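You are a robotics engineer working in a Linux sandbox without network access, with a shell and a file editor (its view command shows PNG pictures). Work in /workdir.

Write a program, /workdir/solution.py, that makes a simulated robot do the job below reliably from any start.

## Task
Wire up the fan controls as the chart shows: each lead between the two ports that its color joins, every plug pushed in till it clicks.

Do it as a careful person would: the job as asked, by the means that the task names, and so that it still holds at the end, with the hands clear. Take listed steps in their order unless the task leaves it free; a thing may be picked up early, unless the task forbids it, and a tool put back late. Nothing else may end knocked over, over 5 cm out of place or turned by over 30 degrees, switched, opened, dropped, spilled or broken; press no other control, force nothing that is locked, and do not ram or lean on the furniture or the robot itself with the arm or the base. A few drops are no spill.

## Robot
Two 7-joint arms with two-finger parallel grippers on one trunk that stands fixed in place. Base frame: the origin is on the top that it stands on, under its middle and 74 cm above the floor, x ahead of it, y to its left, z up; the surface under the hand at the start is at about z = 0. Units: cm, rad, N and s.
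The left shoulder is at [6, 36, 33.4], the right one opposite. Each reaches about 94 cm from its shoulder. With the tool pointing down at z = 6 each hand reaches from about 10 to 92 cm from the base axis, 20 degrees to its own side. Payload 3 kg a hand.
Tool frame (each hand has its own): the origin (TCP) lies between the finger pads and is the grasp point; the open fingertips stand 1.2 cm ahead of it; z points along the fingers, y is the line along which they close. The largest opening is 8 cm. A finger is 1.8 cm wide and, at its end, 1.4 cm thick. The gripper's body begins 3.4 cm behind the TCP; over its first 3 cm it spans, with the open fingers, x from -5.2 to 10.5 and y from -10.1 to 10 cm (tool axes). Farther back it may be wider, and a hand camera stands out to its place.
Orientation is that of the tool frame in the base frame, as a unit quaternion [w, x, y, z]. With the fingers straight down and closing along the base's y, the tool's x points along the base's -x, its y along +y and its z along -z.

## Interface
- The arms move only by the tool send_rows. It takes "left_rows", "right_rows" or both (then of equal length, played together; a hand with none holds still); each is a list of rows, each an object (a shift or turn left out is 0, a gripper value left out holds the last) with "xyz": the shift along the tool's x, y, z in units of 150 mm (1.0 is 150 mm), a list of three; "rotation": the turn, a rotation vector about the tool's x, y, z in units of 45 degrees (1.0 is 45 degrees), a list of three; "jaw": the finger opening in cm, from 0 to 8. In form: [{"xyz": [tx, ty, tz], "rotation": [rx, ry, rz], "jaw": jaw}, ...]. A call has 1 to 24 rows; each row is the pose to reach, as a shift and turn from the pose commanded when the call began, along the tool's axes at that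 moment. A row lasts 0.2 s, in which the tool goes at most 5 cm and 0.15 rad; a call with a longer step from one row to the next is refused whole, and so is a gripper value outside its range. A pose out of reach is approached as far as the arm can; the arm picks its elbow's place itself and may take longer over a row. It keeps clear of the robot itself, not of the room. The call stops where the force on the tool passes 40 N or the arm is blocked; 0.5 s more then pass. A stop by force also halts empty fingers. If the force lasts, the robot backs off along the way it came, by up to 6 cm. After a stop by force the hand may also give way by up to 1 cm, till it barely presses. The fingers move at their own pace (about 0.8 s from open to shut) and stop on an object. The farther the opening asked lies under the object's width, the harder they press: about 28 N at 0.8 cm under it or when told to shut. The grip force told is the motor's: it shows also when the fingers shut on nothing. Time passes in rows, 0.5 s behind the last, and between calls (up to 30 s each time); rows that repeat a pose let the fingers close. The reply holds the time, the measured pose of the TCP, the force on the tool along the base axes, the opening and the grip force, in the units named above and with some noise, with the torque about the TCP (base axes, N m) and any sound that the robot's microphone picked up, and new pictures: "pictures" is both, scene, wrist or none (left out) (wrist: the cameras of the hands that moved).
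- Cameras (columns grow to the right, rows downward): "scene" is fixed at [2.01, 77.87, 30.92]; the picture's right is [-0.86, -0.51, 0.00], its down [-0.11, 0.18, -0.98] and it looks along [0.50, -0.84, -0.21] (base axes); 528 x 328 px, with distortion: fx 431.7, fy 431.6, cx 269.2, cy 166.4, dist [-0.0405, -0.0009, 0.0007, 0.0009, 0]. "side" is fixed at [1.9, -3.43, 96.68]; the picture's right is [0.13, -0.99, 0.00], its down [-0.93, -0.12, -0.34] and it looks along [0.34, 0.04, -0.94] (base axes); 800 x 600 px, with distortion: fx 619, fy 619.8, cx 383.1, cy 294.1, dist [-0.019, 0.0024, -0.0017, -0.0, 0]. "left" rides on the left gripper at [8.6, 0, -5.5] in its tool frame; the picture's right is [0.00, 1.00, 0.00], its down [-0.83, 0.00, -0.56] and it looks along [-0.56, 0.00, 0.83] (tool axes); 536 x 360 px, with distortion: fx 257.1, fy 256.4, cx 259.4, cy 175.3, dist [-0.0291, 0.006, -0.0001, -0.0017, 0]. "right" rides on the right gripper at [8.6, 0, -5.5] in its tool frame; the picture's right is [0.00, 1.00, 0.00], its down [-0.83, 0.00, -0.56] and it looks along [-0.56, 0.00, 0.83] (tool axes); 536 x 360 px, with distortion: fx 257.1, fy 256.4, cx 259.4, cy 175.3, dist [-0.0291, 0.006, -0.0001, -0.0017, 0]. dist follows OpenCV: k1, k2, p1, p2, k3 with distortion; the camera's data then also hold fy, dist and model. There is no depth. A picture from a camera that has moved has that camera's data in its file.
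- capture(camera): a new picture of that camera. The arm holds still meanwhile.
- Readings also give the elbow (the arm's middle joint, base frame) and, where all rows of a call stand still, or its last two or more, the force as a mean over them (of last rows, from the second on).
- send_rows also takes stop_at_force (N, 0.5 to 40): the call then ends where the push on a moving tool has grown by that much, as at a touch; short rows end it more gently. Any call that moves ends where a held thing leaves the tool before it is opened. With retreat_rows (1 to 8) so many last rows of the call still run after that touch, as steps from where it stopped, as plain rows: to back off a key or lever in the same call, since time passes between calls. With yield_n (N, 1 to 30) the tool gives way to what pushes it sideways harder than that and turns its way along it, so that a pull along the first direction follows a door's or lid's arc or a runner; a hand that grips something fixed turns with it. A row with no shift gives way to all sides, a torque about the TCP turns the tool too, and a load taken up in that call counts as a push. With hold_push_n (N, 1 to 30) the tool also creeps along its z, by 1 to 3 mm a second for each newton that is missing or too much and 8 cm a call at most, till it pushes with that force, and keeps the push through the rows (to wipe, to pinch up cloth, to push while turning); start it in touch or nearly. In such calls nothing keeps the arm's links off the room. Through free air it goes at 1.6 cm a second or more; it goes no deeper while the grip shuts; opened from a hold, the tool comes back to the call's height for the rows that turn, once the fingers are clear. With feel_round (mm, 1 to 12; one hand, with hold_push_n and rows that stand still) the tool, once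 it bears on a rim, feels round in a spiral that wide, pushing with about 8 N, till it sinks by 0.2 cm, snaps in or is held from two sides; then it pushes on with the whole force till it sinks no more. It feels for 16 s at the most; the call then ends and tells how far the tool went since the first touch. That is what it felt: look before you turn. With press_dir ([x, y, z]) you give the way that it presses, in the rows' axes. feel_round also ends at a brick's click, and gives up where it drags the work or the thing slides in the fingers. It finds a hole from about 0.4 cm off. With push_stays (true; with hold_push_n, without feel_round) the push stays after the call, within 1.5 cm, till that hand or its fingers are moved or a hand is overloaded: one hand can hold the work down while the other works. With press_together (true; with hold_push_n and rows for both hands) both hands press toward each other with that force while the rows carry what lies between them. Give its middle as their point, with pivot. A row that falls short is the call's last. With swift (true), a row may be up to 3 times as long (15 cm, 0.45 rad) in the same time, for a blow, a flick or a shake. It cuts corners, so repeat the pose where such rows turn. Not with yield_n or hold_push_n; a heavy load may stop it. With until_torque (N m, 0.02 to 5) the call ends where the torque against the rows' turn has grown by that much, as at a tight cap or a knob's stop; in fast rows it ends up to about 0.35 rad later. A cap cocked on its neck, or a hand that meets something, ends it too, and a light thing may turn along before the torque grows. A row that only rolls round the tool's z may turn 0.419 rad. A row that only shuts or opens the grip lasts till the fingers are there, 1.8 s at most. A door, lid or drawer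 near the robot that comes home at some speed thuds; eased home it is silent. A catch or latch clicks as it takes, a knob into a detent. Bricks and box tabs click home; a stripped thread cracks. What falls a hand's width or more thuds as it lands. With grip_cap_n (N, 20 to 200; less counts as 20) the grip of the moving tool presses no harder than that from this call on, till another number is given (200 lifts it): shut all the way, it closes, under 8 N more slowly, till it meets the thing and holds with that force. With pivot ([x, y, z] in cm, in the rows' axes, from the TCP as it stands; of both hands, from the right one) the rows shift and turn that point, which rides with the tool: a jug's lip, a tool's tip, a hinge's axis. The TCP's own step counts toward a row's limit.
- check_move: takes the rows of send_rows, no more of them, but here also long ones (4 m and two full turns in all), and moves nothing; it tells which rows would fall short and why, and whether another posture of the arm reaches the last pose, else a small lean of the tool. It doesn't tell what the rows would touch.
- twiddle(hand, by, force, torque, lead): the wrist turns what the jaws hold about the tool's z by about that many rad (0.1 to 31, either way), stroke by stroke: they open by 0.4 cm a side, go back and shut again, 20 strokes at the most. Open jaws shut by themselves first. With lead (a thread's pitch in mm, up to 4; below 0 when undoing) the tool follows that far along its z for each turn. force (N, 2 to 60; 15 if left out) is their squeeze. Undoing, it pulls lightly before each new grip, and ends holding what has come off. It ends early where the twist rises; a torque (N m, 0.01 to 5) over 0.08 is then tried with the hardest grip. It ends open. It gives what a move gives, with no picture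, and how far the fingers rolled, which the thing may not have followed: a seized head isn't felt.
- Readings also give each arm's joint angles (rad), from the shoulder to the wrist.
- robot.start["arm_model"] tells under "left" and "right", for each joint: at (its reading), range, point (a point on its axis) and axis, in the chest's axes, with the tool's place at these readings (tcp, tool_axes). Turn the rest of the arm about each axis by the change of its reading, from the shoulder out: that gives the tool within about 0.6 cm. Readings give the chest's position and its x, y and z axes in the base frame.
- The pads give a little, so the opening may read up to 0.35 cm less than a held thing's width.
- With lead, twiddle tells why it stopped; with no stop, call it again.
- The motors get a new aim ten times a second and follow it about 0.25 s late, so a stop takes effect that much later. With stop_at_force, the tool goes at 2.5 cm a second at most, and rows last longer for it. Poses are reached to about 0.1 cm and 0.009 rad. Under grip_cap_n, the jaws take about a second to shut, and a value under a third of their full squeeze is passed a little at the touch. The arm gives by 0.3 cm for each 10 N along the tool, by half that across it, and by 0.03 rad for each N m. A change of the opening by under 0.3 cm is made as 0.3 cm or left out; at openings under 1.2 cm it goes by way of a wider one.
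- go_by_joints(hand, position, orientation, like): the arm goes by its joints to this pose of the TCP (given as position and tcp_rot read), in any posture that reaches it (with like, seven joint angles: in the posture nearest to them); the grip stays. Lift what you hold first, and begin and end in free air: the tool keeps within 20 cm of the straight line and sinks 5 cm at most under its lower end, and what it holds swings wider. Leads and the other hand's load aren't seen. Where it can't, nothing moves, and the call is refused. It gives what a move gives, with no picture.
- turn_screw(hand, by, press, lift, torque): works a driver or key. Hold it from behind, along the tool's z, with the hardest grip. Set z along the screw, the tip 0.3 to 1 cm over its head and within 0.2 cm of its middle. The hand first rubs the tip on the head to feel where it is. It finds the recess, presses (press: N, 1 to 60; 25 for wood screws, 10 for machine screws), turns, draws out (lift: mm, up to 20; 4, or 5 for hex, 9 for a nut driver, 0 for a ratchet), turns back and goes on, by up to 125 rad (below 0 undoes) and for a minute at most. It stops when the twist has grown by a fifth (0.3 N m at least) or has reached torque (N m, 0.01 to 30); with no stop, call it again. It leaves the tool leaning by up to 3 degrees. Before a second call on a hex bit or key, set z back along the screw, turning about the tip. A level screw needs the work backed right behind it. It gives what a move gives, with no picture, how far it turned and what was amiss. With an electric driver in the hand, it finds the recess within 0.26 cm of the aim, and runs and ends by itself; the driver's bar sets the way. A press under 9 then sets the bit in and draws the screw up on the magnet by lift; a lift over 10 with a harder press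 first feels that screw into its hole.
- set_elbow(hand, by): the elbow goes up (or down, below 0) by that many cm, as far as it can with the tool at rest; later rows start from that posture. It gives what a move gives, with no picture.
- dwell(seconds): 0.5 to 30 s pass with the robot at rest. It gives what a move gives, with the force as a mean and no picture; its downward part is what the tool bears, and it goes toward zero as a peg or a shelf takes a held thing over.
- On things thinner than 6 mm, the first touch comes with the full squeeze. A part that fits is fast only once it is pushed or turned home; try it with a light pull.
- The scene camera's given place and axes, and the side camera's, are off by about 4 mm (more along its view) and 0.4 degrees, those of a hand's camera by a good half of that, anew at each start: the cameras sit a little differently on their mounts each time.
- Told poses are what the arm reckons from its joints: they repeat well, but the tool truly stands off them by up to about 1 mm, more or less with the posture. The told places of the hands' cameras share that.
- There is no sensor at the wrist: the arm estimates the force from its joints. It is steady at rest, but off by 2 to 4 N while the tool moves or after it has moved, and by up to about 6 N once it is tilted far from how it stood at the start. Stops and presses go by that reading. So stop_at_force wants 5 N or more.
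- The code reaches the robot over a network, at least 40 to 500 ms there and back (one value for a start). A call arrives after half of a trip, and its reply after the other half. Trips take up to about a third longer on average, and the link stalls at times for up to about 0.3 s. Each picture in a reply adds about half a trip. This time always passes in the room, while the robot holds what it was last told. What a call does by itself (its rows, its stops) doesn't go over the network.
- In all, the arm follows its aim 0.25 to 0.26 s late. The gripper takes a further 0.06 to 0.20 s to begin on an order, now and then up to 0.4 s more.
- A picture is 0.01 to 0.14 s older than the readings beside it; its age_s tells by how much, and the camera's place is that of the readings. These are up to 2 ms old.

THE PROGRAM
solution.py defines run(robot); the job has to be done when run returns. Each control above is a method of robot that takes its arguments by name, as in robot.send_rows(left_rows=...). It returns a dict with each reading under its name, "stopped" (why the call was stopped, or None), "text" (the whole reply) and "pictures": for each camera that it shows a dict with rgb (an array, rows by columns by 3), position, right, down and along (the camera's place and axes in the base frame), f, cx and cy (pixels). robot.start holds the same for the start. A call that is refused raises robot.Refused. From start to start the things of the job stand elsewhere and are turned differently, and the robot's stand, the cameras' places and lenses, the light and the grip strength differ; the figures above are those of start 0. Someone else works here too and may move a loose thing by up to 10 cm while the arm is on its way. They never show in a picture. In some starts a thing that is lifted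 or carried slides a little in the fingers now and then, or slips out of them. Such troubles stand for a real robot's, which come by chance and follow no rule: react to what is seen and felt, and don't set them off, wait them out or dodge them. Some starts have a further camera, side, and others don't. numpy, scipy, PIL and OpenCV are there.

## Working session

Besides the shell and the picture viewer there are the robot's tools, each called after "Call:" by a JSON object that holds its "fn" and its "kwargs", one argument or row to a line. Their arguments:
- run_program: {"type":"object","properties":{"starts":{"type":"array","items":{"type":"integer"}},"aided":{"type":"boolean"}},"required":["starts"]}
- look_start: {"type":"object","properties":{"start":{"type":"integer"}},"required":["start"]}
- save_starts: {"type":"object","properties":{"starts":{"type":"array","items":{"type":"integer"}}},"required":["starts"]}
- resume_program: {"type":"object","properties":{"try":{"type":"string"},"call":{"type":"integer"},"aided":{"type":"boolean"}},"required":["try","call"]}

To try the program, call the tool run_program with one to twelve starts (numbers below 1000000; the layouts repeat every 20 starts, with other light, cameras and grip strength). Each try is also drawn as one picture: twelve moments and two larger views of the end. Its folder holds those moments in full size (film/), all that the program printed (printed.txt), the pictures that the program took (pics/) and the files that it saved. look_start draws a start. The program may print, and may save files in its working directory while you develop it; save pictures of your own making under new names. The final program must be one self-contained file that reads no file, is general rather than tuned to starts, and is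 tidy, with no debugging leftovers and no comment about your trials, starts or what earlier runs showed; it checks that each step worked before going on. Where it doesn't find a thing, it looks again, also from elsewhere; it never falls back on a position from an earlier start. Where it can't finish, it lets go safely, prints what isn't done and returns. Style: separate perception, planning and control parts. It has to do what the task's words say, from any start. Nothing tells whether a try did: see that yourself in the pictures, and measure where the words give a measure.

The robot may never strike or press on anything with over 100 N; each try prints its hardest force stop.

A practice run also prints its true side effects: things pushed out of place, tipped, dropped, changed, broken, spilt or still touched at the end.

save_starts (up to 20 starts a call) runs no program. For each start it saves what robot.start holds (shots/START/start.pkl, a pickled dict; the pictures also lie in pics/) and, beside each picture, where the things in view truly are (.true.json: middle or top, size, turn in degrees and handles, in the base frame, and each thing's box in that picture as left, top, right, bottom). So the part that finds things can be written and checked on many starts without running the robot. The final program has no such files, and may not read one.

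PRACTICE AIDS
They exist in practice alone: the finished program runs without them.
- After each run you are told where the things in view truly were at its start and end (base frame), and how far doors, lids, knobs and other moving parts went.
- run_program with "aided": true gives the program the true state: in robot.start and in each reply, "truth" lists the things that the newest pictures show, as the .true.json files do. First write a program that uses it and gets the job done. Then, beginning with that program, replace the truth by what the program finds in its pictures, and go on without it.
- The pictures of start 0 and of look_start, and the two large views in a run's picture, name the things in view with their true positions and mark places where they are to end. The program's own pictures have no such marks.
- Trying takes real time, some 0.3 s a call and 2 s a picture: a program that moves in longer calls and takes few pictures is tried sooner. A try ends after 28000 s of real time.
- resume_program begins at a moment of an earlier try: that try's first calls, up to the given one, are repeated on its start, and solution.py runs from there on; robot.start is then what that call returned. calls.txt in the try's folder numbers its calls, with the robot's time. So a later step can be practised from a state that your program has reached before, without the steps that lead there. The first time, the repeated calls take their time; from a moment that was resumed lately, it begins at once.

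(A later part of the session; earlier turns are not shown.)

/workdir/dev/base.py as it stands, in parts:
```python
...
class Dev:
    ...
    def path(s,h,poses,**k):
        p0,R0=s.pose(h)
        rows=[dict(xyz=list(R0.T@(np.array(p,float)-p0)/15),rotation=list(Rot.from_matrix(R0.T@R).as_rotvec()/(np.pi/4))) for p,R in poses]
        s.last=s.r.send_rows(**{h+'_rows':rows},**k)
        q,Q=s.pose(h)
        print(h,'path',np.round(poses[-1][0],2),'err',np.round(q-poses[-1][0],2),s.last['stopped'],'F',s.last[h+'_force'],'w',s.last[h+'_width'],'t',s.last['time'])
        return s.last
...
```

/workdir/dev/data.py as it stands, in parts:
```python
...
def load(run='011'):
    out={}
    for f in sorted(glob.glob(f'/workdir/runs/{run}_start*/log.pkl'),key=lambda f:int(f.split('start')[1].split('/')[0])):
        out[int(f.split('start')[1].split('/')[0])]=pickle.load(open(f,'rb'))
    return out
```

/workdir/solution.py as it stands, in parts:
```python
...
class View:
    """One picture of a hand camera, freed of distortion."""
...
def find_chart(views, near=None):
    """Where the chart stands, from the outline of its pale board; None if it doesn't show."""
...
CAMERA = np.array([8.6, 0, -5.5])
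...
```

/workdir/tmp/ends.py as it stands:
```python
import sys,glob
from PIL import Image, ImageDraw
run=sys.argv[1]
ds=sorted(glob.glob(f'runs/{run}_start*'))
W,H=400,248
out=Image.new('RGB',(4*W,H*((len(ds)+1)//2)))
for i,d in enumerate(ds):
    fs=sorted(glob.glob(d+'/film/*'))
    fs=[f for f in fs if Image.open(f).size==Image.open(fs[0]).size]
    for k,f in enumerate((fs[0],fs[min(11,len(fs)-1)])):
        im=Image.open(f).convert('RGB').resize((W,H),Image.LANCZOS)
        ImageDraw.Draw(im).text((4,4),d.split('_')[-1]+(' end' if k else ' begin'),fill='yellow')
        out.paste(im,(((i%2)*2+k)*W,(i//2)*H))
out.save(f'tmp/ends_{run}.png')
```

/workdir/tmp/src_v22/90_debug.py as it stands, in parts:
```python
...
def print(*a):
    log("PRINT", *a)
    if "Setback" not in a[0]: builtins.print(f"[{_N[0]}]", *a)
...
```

View /workdir/tmp/ends_037.png

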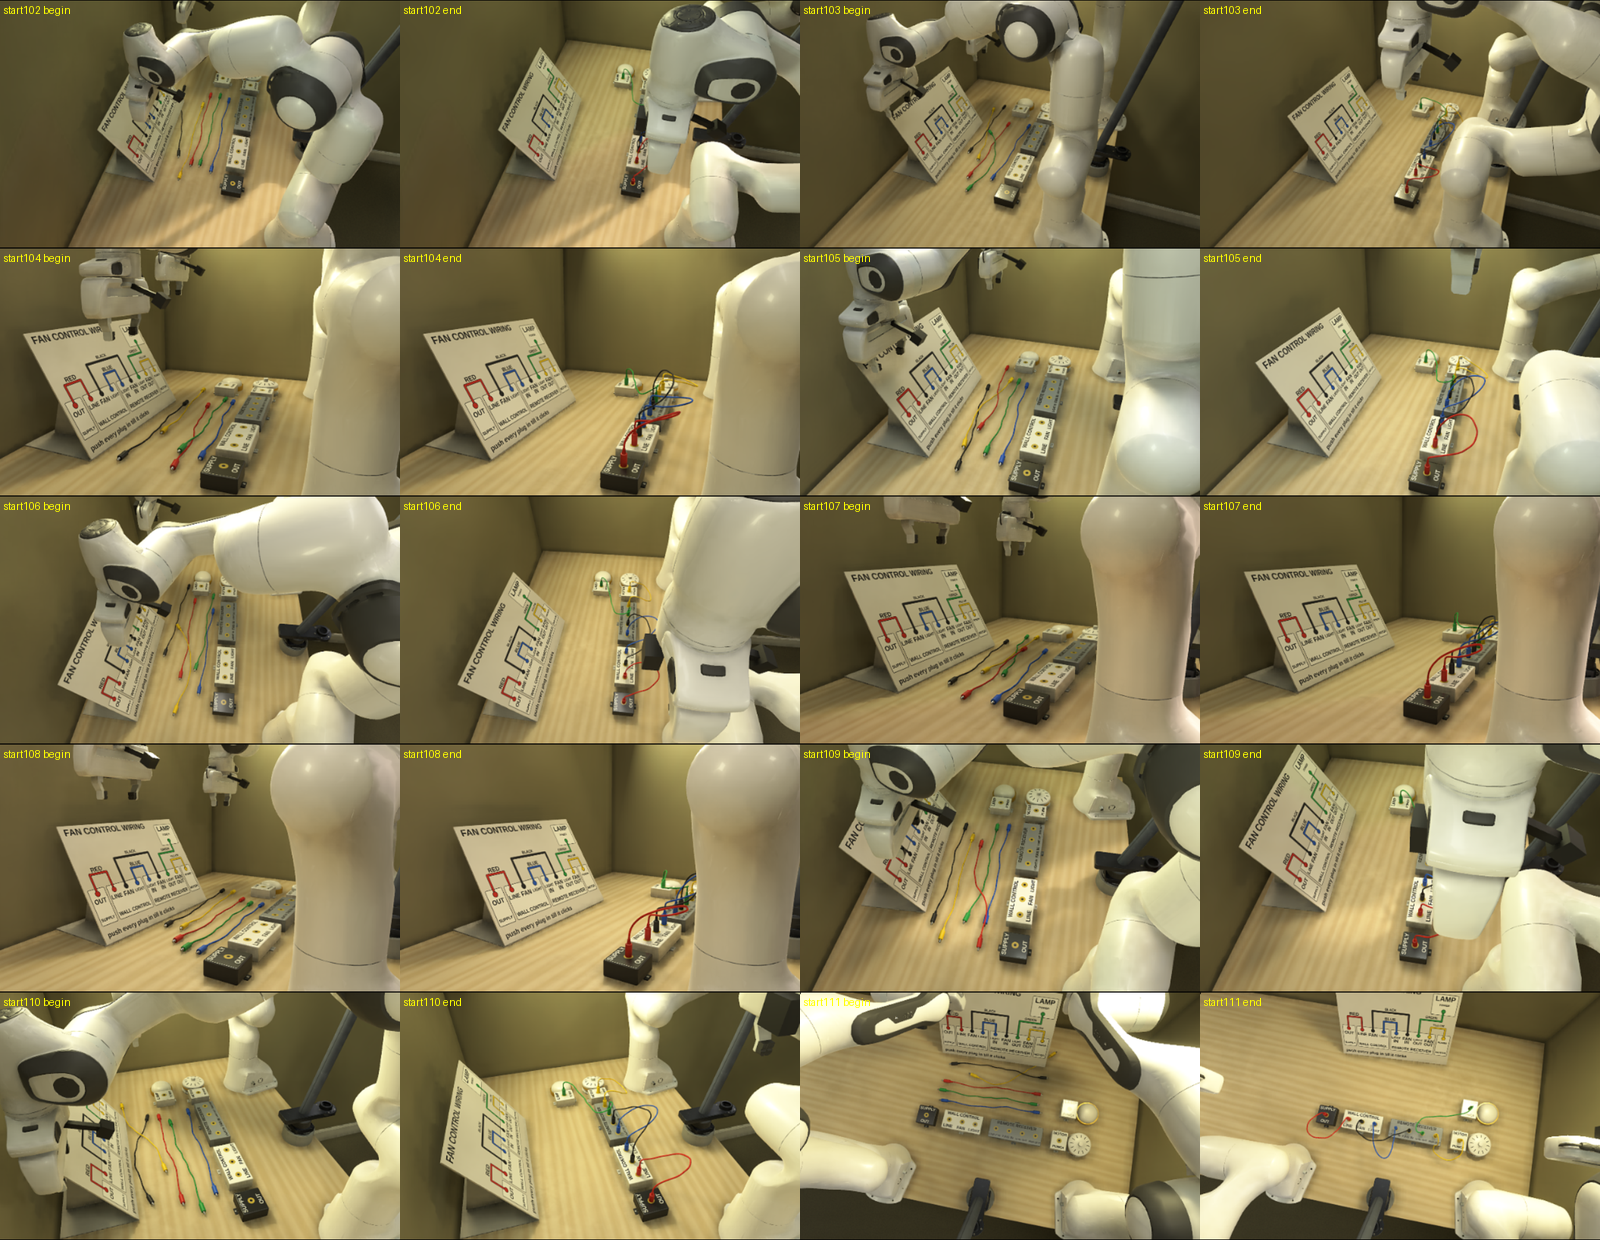

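Call:
{"fn": "run_program", "kwargs": {
  "starts": [112,113,114,115,116,117,118,119,120,121],
  "aided": false
}}

```text
start 112: the program ran to its end; ended at 1316 s after 532 calls; force stops 0; side effects: none; picture: runs/038_start112/film.png
truly, at the start (base frame, cm): blue lead middle [33.2, 1.0, 0.3]; blue plug middle [33.9, 19.1, 0.6], turned 177.0 degrees; blue plug middle [32.7, -17.2, 0.6], turned -1.0 degrees; green lead middle [39.8, 7.3, 0.3]; green plug middle [39.5, 25.5, 0.6], turned -180.0 degrees; green plug middle [40.2, -10.8, 0.6], turned 2.0 degrees; red lead middle [42.9, 0.9, 0.3]; red plug middle [43.2, 19.1, 0.6], turned 179.0 degrees; red plug middle [42.9, -17.3, 0.6], turned 0.0 degrees; yellow lead middle [46.1, 1.0, 0.3]; yellow plug middle [46.2, 19.2, 0.6], turned 179.0 degrees; yellow plug middle [46.2, -17.2, 0.6], turned 1.0 degrees; black lead middle [49.7, 1.0, 0.3]; black plug middle [49.8, 19.2, 0.6], turned 179.0 degrees; black plug middle [49.8, -17.2, 0.6], turned 1.0 degrees; wiring chart middle [62.3, -0.8, 13.3], turned -91.0 degrees
truly, at the end (base frame, cm): blue lead middle [21.8, 1.9, 12.5]; blue plug middle [26.0, 7.5, 4.8], turned -157.0 degrees; blue plug middle [26.0, -0.5, 4.8], turned -103.0 degrees; green lead middle [32.8, -15.2, 7.6]; green plug middle [26.0, -10.5, 4.7], turned 174.0 degrees; green plug middle [38.8, -26.5, 4.7], turned 6.0 degrees; red lead middle [21.8, 21.1, 12.2]; red plug middle [26.0, 17.5, 4.7], turned 125.0 degrees; red plug middle [26.0, 26.5, 4.8], turned 52.0 degrees; yellow lead middle [20.0, -20.1, 8.4]; yellow plug middle [26.0, -24.5, 4.8], turned -150.0 degrees; yellow plug middle [26.0, -15.5, 4.7], turned 90.0 degrees; black lead middle [22.4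, 3.5, 11.9]; black plug middle [26.0, 12.5, 4.7], turned -153.0 degrees; black plug middle [25.9, -5.5, 4.7], turned -38.0 degrees
All five leads are plugged in.

start 113: the program ran to its end; ended at 1184 s after 481 calls; force stops 0; side effects: none; picture: runs/038_start113/film.png
truly, at the start (base frame, cm): blue lead middle [34.3, -3.1, 0.3]; blue plug middle [34.8, 15.1, 0.6], turned 178.0 degrees; blue plug middle [33.9, -21.3, 0.6], turned -1.0 degrees; green lead middle [39.0, 1.7, 0.3]; green plug middle [38.6, 19.8, 0.6], turned -179.0 degrees; green plug middle [39.5, -16.5, 0.6], turned 2.0 degrees; red lead middle [43.8, 2.3, 0.3]; red plug middle [44.2, 20.5, 0.6], turned 176.0 degrees; red plug middle [43.7, -15.9, 0.6], turned 0.0 degrees; yellow lead middle [43.2, -5.2, 0.4]; yellow plug middle [48.2, 12.2, 0.6], turned -25.0 degrees; yellow plug middle [40.7, -23.2, 0.6], turned 175.0 degrees; black lead middle [48.5, -10.1, 0.3]; black plug middle [47.9, 8.1, 0.6], turned -180.0 degrees; black plug middle [49.3, -28.2, 0.6], turned 3.0 degrees; wiring chart middle [63.4, 7.8, 13.3], turned -92.0 degrees
truly, at the end (base frame, cm): blue lead middle [21.3, -2.7, 12.1]; blue plug middle [26.0, 2.5, 4.7], turned -159.0 degrees; blue plug middle [26.0, -5.5, 4.7], turned -44.0 degrees; green lead middle [32.3, -21.2, 7.3]; green plug middle [26.0, -15.5, 4.8], turned 161.0 degrees; green plug middle [38.8, -31.5, 4.8], turned 119.0 degrees; red lead middle [21.0, 16.8, 11.3]; red plug middle [26.0, 21.5, 4.7], turned -175.0 degrees; red plug middle [25.9, 12.5, 4.8], turned -30.0 degrees; yellow lead middle [20.4, -25.1, 7.7]; yellow plug middle [26.1, -20.5, 4.8], turned -96.0 degrees; yellow plug middle [26.0, -29.5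, 4.7], turned 44.0 degrees; black lead middle [23.9, -0.1, 12.9]; black plug middle [26.1, 7.5, 4.8], turned -148.0 degrees; black plug middle [26.0, -10.5, 4.8], turned -27.0 degrees
All five leads are plugged in.

start 114: the program ran to its end; ended at 1347 s after 485 calls; force stops 0; side effects: none; picture: runs/038_start114/film.png
truly, at the start (base frame, cm): blue lead middle [33.5, 2.7, 0.3]; blue plug middle [34.3, 20.8, 0.6], turned 177.0 degrees; blue plug middle [32.7, -15.5, 0.6], turned -2.0 degrees; green lead middle [37.5, -12.0, 2.0]; green plug middle [22.1, -4.6, 4.0], turned 78.0 degrees; green plug middle [46.2, -26.6, 0.7], turned 15.0 degrees; red lead middle [40.9, 2.8, 0.3]; red plug middle [38.8, 20.8, 0.6], turned 7.0 degrees; red plug middle [41.4, -15.2, 0.7], turned 178.0 degrees; yellow lead middle [46.2, 2.7, 0.3]; yellow plug middle [46.5, 20.8, 0.6], turned 179.0 degrees; yellow plug middle [46.0, -15.5, 0.6], turned -1.0 degrees; black lead middle [49.7, 1.0, 0.3]; black plug middle [49.8, 19.2, 0.6], turned 179.0 degrees; black plug middle [49.8, -17.2, 0.6], turned 1.0 degrees; wiring chart middle [62.7, 8.0, 13.3], turned -88.0 degrees
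truly, at the end (base frame, cm): blue lead middle [21.3, 2.4, 12.1]; blue plug middle [26.0, 7.6, 4.8], turned -160.0 degrees; blue plug middle [26.0, -0.5, 4.8], turned -27.0 degrees; green lead middle [32.7, -15.2, 7.6]; green plug middle [38.9, -26.5, 4.8], turned -166.0 degrees; green plug middle [26.0, -10.5, 4.7], turned -2.0 degrees; red lead middle [21.4, 21.2, 12.1]; red plug middle [26.0, 17.5, 4.7], turned 152.0 degrees; red plug middle [25.9, 26.5, 4.8], turned 25.0 degrees; yellow lead middle [20.9, -21.1, 6.6]; yellow plug middle [26.1, -15.5, 4.7], turned -72.0 degrees; yellow plug middle [26.0, -24.5, 4.8], turned 33.0 degrees; black lead middle [22.4, 3.4, 11.6]; black plug middle [26.0, 12.5, 4.7], turned -159.0 degrees; black plug middle [26.1, -5.5, 4.7], turned -23.0 degrees
All five leads are plugged in.

start 115: the program ran to its end; ended at 1444 s after 586 calls; force stops 0; side effects: none; picture: runs/038_start115/film.png
truly, at the start (base frame, cm): blue lead middle [34.2, 3.4, 0.3]; blue plug middle [32.8, 21.5, 0.6], turned -176.0 degrees; blue plug middle [35.8, -14.7, 0.6], turned 5.0 degrees; green lead middle [38.9, 0.7, 0.3]; green plug middle [38.7, 18.9, 0.6], turned -180.0 degrees; green plug middle [39.3, -17.4, 0.6], turned 2.0 degrees; red lead middle [42.7, 8.4, 0.3]; red plug middle [42.9, 26.5, 0.6], turned 179.0 degrees; red plug middle [42.8, -9.8, 0.6], turned 0.0 degrees; yellow lead middle [49.2, -9.8, 0.3]; yellow plug middle [45.1, 7.9, 0.6], turned -167.0 degrees; yellow plug middle [53.4, -27.5, 0.6], turned 14.0 degrees; black lead middle [50.2, 0.8, 0.3]; black plug middle [50.5, 18.9, 0.6], turned 177.0 degrees; black plug middle [49.2, -17.2, 0.7], turned -19.0 degrees; wiring chart middle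 [63.6, 0.7, 13.3], turned -90.0 degrees
truly, at the end (base frame, cm): blue lead middle [21.9, 5.6, 12.2]; blue plug middle [26.1, 7.5, 4.8], turned -158.0 degrees; blue plug middle [26.0, -0.5, 4.7], turned -16.0 degrees; green lead middle [32.6, -15.6, 6.8]; green plug middle [38.8, -26.5, 4.7], turned -164.0 degrees; green plug middle [26.0, -10.5, 4.7], turned -18.0 degrees; red lead middle [21.2, 23.5, 11.3]; red plug middle [26.0, 26.5, 4.8], turned -157.0 degrees; red plug middle [26.0, 17.5, 4.7], turned -3.0 degrees; yellow lead middle [20.7, -20.9, 7.1]; yellow plug middle [26.0, -24.5, 4.7], turned -159.0 degrees; yellow plug middle [26.1, -15.5, 4.8], turned 105.0 degrees; black lead middle [22.6, 3.7, 11.6]; black plug middle [26.0, 12.5, 4.7], turned 46.0 degrees; black plug middle [26.0, -5.5, 4.8], turned 148.0 degrees
Setback: there is no room over the plug
Setback: there is no room over the plug
Setback: the plug is no longer where it was
Setback: the fingers came down on something
All five leads are plugged in.

start 116: the program ran to its end; ended at 1511 s after 546 calls; force stops 0; side effects: none; picture: runs/038_start116/film.png
truly, at the start (base frame, cm): blue lead middle [33.4, 8.3, 0.3]; blue plug middle [34.3, 26.4, 0.6], turned 177.0 degrees; blue plug middle [32.6, -9.9, 0.6], turned -2.0 degrees; green lead middle [35.6, -1.0, 0.3]; green plug middle [38.0, 17.0, 0.6], turned 172.0 degrees; green plug middle [33.3, -19.1, 0.6], turned -7.0 degrees; red lead middle [42.1, 2.6, 0.3]; red plug middle [41.8, 20.8, 0.6], turned -179.0 degrees; red plug middle [42.5, -15.6, 0.6], turned 1.0 degrees; yellow lead middle [46.7, -7.6, 0.3]; yellow plug middle [43.9, 10.4, 0.6], turned -171.0 degrees; yellow plug middle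 [49.8, -25.5, 0.6], turned 10.0 degrees; black lead middle [46.6, 4.5, 0.4]; black plug middle [46.6, 22.7, 0.6], turned -178.0 degrees; black plug middle [44.1, -13.3, 0.7], turned -28.0 degrees; wiring chart middle [62.1, 7.5, 13.3], turned -90.0 degrees
truly, at the end (base frame, cm): blue lead middle [20.6, 1.2, 9.5]; blue plug middle [26.0, 7.5, 4.7], turned -160.0 degrees; blue plug middle [26.0, -0.5, 4.8], turned -107.0 degrees; green lead middle [31.8, -17.2, 6.9]; green plug middle [26.0, -10.5, 4.7], turned 161.0 degrees; green plug middle [38.8, -26.5, 4.7], turned 161.0 degrees; red lead middle [20.9, 21.6, 11.0]; red plug middle [26.0, 26.5, 4.7], turned 177.0 degrees; red plug middle [26.0, 17.5, 4.7], turned -24.0 degrees; yellow lead middle [20.1, -19.8, 8.9]; yellow plug middle [25.9, -15.5, 4.8], turned -123.0 degrees; yellow plug middle [26.0, -24.5, 4.7], turned 39.0 degrees; black lead middle [22.6, 3.6, 11.2]; black plug middle [26.1, 12.5, 4.7], turned 82.0 degrees; black plug middle [26.0, -5.5, 4.7], turned 156.0 degrees
Setback: there is no room round the plug
Setback: there is no room round the plug
Setback: there is no room round the plug
All five leads are plugged in.

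start 117: the program ran to its end; ended at 1209 s after 490 calls; force stops 0; side effects: none; picture: runs/038_start117/film.png
truly, at the start (base frame, cm): blue lead middle [34.6, 3.2, 0.3]; blue plug middle [35.2, 21.3, 0.6], turned 178.0 degrees; blue plug middle [34.1, -15.0, 0.6], turned -1.0 degrees; green lead middle [37.8, 3.9, 0.3]; green plug middle [38.6, 22.1, 0.6], turned 177.0 degrees; green plug middle [37.2, -14.3, 0.6], turned -2.0 degrees; red lead middle [42.2, 3.6, 0.3]; red plug middle [42.8, 21.7, 0.6], turned 178.0 degrees; red plug middle [41.8, -14.6, 0.6], turned -1.0 degrees; yellow lead middle [47.7, -6.2, 0.3]; yellow plug middle [46.0, 11.9, 0.6], turned -175.0 degrees; yellow plug middle [50.1, -24.2, 0.6], turned 5.0 degrees; black lead middle [48.2, 1.1, 0.4]; black plug middle [47.7, 19.3, 0.6], turned 2.0 degrees; black plug middle [47.0, -16.9, 0.7], turned 179.0 degrees; wiring chart middle [62.7, 9.2, 13.3], turned -89.0 degrees
truly, at the end (base frame, cm): blue lead middle [20.1, 2.2, 9.9]; blue plug middle [26.0, 7.5, 4.7], turned -162.0 degrees; blue plug middle [26.0, -0.5, 4.7], turned -30.0 degrees; green lead middle [32.3, -15.9, 7.1]; green plug middle [26.0, -10.5, 4.7], turned 160.0 degrees; green plug middle [38.8, -26.5, 4.7], turned 42.0 degrees; red lead middle [21.5, 23.4, 11.7]; red plug middle [26.1, 26.5, 4.7], turned -149.0 degrees; red plug middle [26.0, 17.5, 4.7], turned -6.0 degrees; yellow lead middle [20.6, -21.0, 7.3]; yellow plug middle [26.0, -15.5, 4.7], turned -93.0 degrees; yellow plug middle [26.0, -24.5, 4.7], turned 40.0 degrees; black lead middle [22.6, 3.5, 11.4]; black plug middle [26.1, 12.5, 4.7], turned 24.0 degrees; black plug middle [26.0, -5.5, 4.8], turned -176.0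 degrees
Setback: there is no room over the plug
All five leads are plugged in.

start 118: the program ran to its end; ended at 1259 s after 509 calls; force stops 0; side effects: none; picture: runs/038_start118/film.png
truly, at the start (base frame, cm): blue lead middle [33.9, 3.5, 0.3]; blue plug middle [35.1, 19.6, 0.6], turned 148.0 degrees; blue plug middle [33.9, -13.1, 0.6], turned -25.0 degrees; green lead middle [37.9, -0.7, 0.3]; green plug middle [38.2, 17.5, 0.6], turned 178.0 degrees; green plug middle [37.5, -18.8, 0.6], turned 0.0 degrees; red lead middle [34.5, 11.6, 0.7]; red plug middle [33.7, 29.6, 0.6], turned -177.0 degrees; red plug middle [32.1, -6.0, 0.7], turned -24.0 degrees; yellow lead middle [43.0, 8.3, 0.3]; yellow plug middle [39.7, 26.2, 0.6], turned -170.0 degrees; yellow plug middle [46.4, -9.5, 0.6], turned 11.0 degrees; black lead middle [50.6, -2.4, 0.3]; black plug middle [49.1, 15.7, 0.6], turned -176.0 degrees; black plug middle [52.2, -20.5, 0.6], turned 5.0 degrees; wiring chart middle [63.0, 10.6, 13.3], turned -88.0 degrees
truly, at the end (base frame, cm): blue lead middle [22.5, 5.4, 5.8]; blue plug middle [25.9, 7.5, 4.8], turned 107.0 degrees; blue plug middle [26.0, -0.5, 4.7], turned -134.0 degrees; green lead middle [32.1, -16.0, 7.1]; green plug middle [38.8, -26.5, 4.7], turned -144.0 degrees; green plug middle [26.0, -10.5, 4.7], turned -12.0 degrees; red lead middle [20.8, 21.9, 10.6]; red plug middle [26.0, 26.5, 4.7], turned 152.0 degrees; red plug middle [26.0, 17.5, 4.7], turned -31.0 degrees; yellow lead middle [20.8, -21.4, 6.9]; yellow plug middle [26.0, -24.5, 4.7], turned -161.0 degrees; yellow plug middle [26.0, -15.5, 4.7], turned 122.0 degrees; black lead middle [22.1, 4.2, 11.2]; black plug middle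 [26.1, 12.5, 4.8], turned -166.0 degrees; black plug middle [26.0, -5.5, 4.7], turned 3.0 degrees
Setback: the plug has given way in the fingers
All five leads are plugged in.

start 119: the program ran to its end; ended at 1310 s after 509 calls; force stops 0; side effects: none; picture: runs/038_start119/film.png
truly, at the start (base frame, cm): blue lead middle [33.5, -5.4, 0.3]; blue plug middle [34.3, 12.8, 0.6], turned 177.0 degrees; blue plug middle [32.8, -23.5, 0.6], turned -2.0 degrees; green lead middle [38.7, -10.0, 0.3]; green plug middle [35.3, 7.9, 0.6], turned 15.0 degrees; green plug middle [40.5, -28.1, 0.6], turned -176.0 degrees; red lead middle [43.0, -9.0, 0.5]; red plug middle [42.9, 9.2, 0.7], turned -174.0 degrees; red plug middle [42.8, -27.2, 0.6], turned 1.0 degrees; yellow lead middle [44.0, -1.9, 0.3]; yellow plug middle [39.4, 15.5, 0.6], turned -166.0 degrees; yellow plug middle [44.5, -19.4, 0.6], turned -14.0 degrees; black lead middle [48.8, -1.5, 0.3]; black plug middle [49.6, 16.6, 0.6], turned 177.0 degrees; black plug middle [48.1, -19.7, 0.6], turned -2.0 degrees; wiring chart middle [63.4, -6.4, 13.3], turned -88.0 degrees
truly, at the end (base frame, cm): blue lead middle [21.1, -4.0, 11.0]; blue plug middle [26.0, -10.5, 4.8], turned 141.0 degrees; blue plug middle [26.0, -2.5, 4.7], turned 95.0 degrees; green lead middle [31.6, -26.9, 7.0]; green plug middle [38.8, -36.5, 4.7], turned -105.0 degrees; green plug middle [26.0, -20.5, 4.8], turned -16.0 degrees; red lead middle [22.5, 11.1, 13.1]; red plug middle [26.0, 16.5, 4.7], turned 178.0 degrees; red plug middle [26.0, 7.5, 4.7], turned -76.0 degrees; yellow lead middle [20.6, -30.3, 6.6]; yellow plug middle [26.0, -34.5, 4.8], turned -161.0 degrees; yellow plug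 middle [26.0, -25.5, 4.8], turned 103.0 degrees; black lead middle [21.5, -6.0, 10.9]; black plug middle [26.1, 2.5, 4.7], turned -140.0 degrees; black plug middle [26.0, -15.5, 4.7], turned -3.0 degrees
All five leads are plugged in.

start 120: the program ran to its end; ended at 1272 s after 584 calls; force stops 0; side effects: none; picture: runs/038_start120/film.png
truly, at the start (base frame, cm): blue lead middle [34.1, 5.0, 0.3]; blue plug middle [35.3, 23.1, 0.6], turned 176.0 degrees; blue plug middle [33.0, -13.2, 0.6], turned -3.0 degrees; green lead middle [38.2, -1.2, 0.3]; green plug middle [37.4, 17.0, 0.6], turned -178.0 degrees; green plug middle [39.0, -19.4, 0.6], turned 3.0 degrees; red lead middle [43.5, 7.7, 0.3]; red plug middle [45.1, 25.8, 0.6], turned 174.0 degrees; red plug middle [42.0, -10.5, 0.6], turned -4.0 degrees; yellow lead middle [44.5, 0.3, 0.3]; yellow plug middle [45.1, 18.4, 0.6], turned 177.0 degrees; yellow plug middle [44.1, -17.9, 0.6], turned -1.0 degrees; black lead middle [53.2, 0.5, 0.4]; black plug middle [48.8, 17.9, 0.6], turned -169.0 degrees; black plug middle [57.7, -16.8, 0.7], turned 1.0 degrees; wiring chart middle [63.4, 10.7, 13.3], turned -92.0 degrees
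truly, at the end (base frame, cm): blue lead middle [20.3, 1.9, 10.2]; blue plug middle [26.0, 7.5, 4.8], turned -158.0 degrees; blue plug middle [26.0, -0.5, 4.7], turned -27.0 degrees; green lead middle [32.0, -15.7, 7.6]; green plug middle [38.8, -26.5, 4.7], turned -134.0 degrees; green plug middle [26.0, -10.5, 4.8], turned 3.0 degrees; red lead middle [20.8, 21.9, 11.0]; red plug middle [26.0, 26.5, 4.7], turned 172.0 degrees; red plug middle [25.9, 17.5, 4.8], turned -56.0 degrees; yellow lead middle [20.6, -21.1, 7.0]; yellow plug middle [26.0, -24.5, 4.7], turned -157.0 degrees; yellow plug middle [26.0, -15.5, 4.7], turned 107.0 degrees; black lead middle [25.9, 5.1, 9.2]; black plug middle [26.0, -5.5, 4.7], turned -51.0 degrees; black plug middle [26.0, 12.5, 4.8], turned -135.0 degrees
All five leads are plugged in.

start 121: the program ran to its end; ended at 1651 s after 714 calls; force stops 0; side effects: none; picture: runs/038_start121/film.png
truly, at the start (base frame, cm): blue lead middle [40.0, -6.1, 0.3]; blue plug middle [34.6, 11.1, 0.6], turned -168.0 degrees; blue plug middle [46.2, -23.1, 0.6], turned 18.0 degrees; green lead middle [36.8, 8.8, 0.3]; green plug middle [34.6, 26.9, 0.6], turned -173.0 degrees; green plug middle [39.2, -9.2, 0.7], turned -3.0 degrees; red lead middle [41.2, -0.4, 0.4]; red plug middle [42.5, 17.7, 0.6], turned 176.0 degrees; red plug middle [40.6, -18.6, 0.6], turned -4.0 degrees; yellow lead middle [42.4, 5.7, 0.4]; yellow plug middle [39.9, 23.6, 0.6], turned -178.0 degrees; yellow plug middle [44.9, -12.2, 0.6], turned 4.0 degrees; black lead middle [52.4, -9.7, 0.4]; black plug middle [49.0, 8.1, 0.7], turned 10.0 degrees; black plug middle [55.3, -27.4, 0.6], turned -177.0 degrees; wiring chart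 middle [62.3, 4.7, 13.3], turned -88.0 degrees
truly, at the end (base frame, cm): blue lead middle [20.7, 3.2, 11.2]; blue plug middle [26.0, 7.5, 4.8], turned -176.0 degrees; blue plug middle [26.0, -0.5, 4.7], turned -27.0 degrees; green lead middle [29.7, -19.1, 12.2]; green plug middle [38.8, -26.5, 4.7], turned 166.0 degrees; green plug middle [26.0, -10.5, 4.7], turned 55.0 degrees; red lead middle [22.2, 24.5, 12.4]; red plug middle [26.0, 26.5, 4.8], turned -155.0 degrees; red plug middle [26.0, 17.5, 4.7], turned -35.0 degrees; yellow lead middle [21.0, -21.0, 6.1]; yellow plug middle [26.0, -24.5, 4.8], turned -157.0 degrees; yellow plug middle [26.0, -15.5, 4.7], turned 123.0 degrees; black lead middle [25.9, 6.1, 8.7]; black plug middle [26.0, 12.5, 4.7], turned 86.0 degrees; black plug middle [26.0, -5.5, 4.7], turned -80.0 degrees
Setback: there is no room over the plug
Setback: there is no room over the plug
Setback: the left arm was held up: it fell short
Setback: the left arm was held up: it fell short
All five leads are plugged in.
```

```bash
cd /workdir; python tmp/ends.py 038; ls runs/038_start121/pics | head -8; ls runs/038_start121/pics | tail -6; f=$(ls runs/038_start121/pics/*.json | grep -v true | tail -1); cat $f | head -c 700; cmp solution.py runs/038_start121/solution.py && echo same-file
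```

```text
000_left.json
000_left.png
000_right.json
000_right.png
000_scene.json
000_scene.png
000_side.json
000_side.png
763_left.json
763_left.png
765_left.json
765_left.png
767_left.json
767_left.png
{"position": [42.08, -16.99, 37.98], "right": [-0.3371, 0.9415, 0.0006], "down": [0.9415, 0.3371, 0.0021], "along": [0.0018, 0.0014, -1.0], "f": 257.1, "cx": 259.4, "cy": 175.3, "fy": 256.4, "dist": [-0.0291, 0.006, -0.0001, -0.0017, 0], "model": "radial", "age_s": 0.046}same-file
```

View /workdir/tmp/ends_038.png

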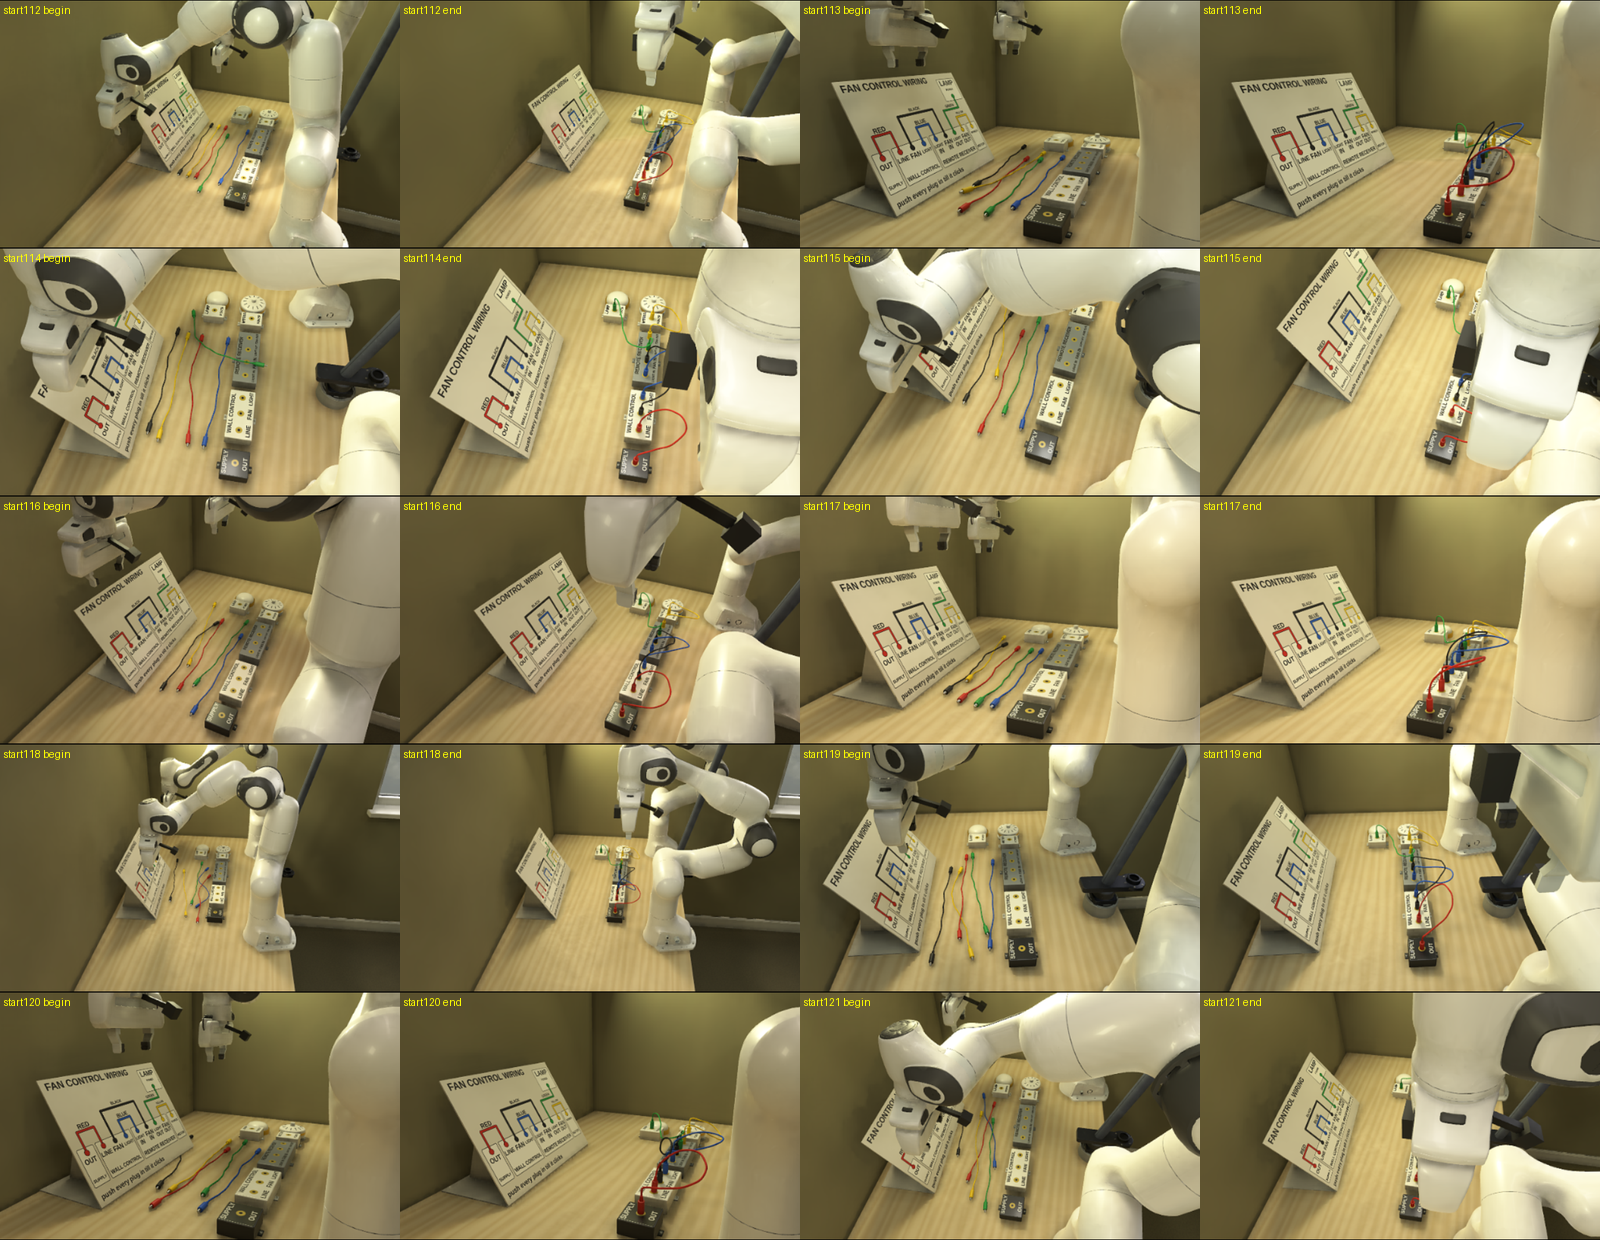

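```bash
cd /workdir; cat > tmp/chart2.py <<'E'
import sys,glob,json
sys.path.insert(0,'/workdir')
from solution import *
from PIL import Image
def view(f):
    p=json.load(open(f[:-4]+'.json')); p['rgb']=np.array(Image.open(f).convert('RGB'))
    cam=np.column_stack([p['right'],p['down'],p['along']])
    loc=np.array([[0,1,0],[-0.83,0,-0.56],[-0.56,0,0.83]]).T
    ax=cam@np.linalg.inv(loc)
    return View(p,np.array(p['position'])-ax@CAMERA,ax,8.0)
for d in sorted(glob.glob('runs/03[78]_start*')):
    fs=sorted((f for f in glob.glob(d+'/pics/*.png') if not f.split('/')[-1].startswith('000')),key=lambda f:int(f.split('/')[-1].split('_')[0]))
    a,b=find_chart([view(f) for f in fs[:3]]),find_chart([view(f) for f in fs[-3:]])
    print(d[5:], 'none' if a is None or b is None else f'{np.linalg.norm(a.foot-b.foot):.1f} cm {np.degrees(b.yaw-a.yaw):.1f} deg')
E
python tmp/chart2.py; cmp solution.py tmp/final_v23.py && echo final-in-place; awk 'length>110' solution.py | wc -l
```

```text
037_start102 0.9 cm 2.2 deg
037_start103 0.2 cm -0.1 deg
037_start104 0.7 cm 0.0 deg
037_start105 0.6 cm -0.3 deg
037_start106 0.2 cm -0.1 deg
037_start107 0.1 cm -0.2 deg
037_start108 0.6 cm 1.0 deg
037_start109 0.3 cm -0.1 deg
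037_start110 0.7 cm 0.0 deg
037_start111 0.6 cm 1.6 deg
038_start112 0.3 cm -0.2 deg
038_start113 0.0 cm -0.0 deg
038_start114 0.8 cm -0.2 deg
038_start115 0.1 cm 0.1 deg
038_start116 0.1 cm 0.1 deg
038_start117 0.1 cm 0.0 deg
038_start118 0.7 cm 0.5 deg
038_start119 0.6 cm 0.1 deg
038_start120 2.2 cm 4.4 deg
038_start121 1.2 cm 3.8 deg
final-in-place
0
```

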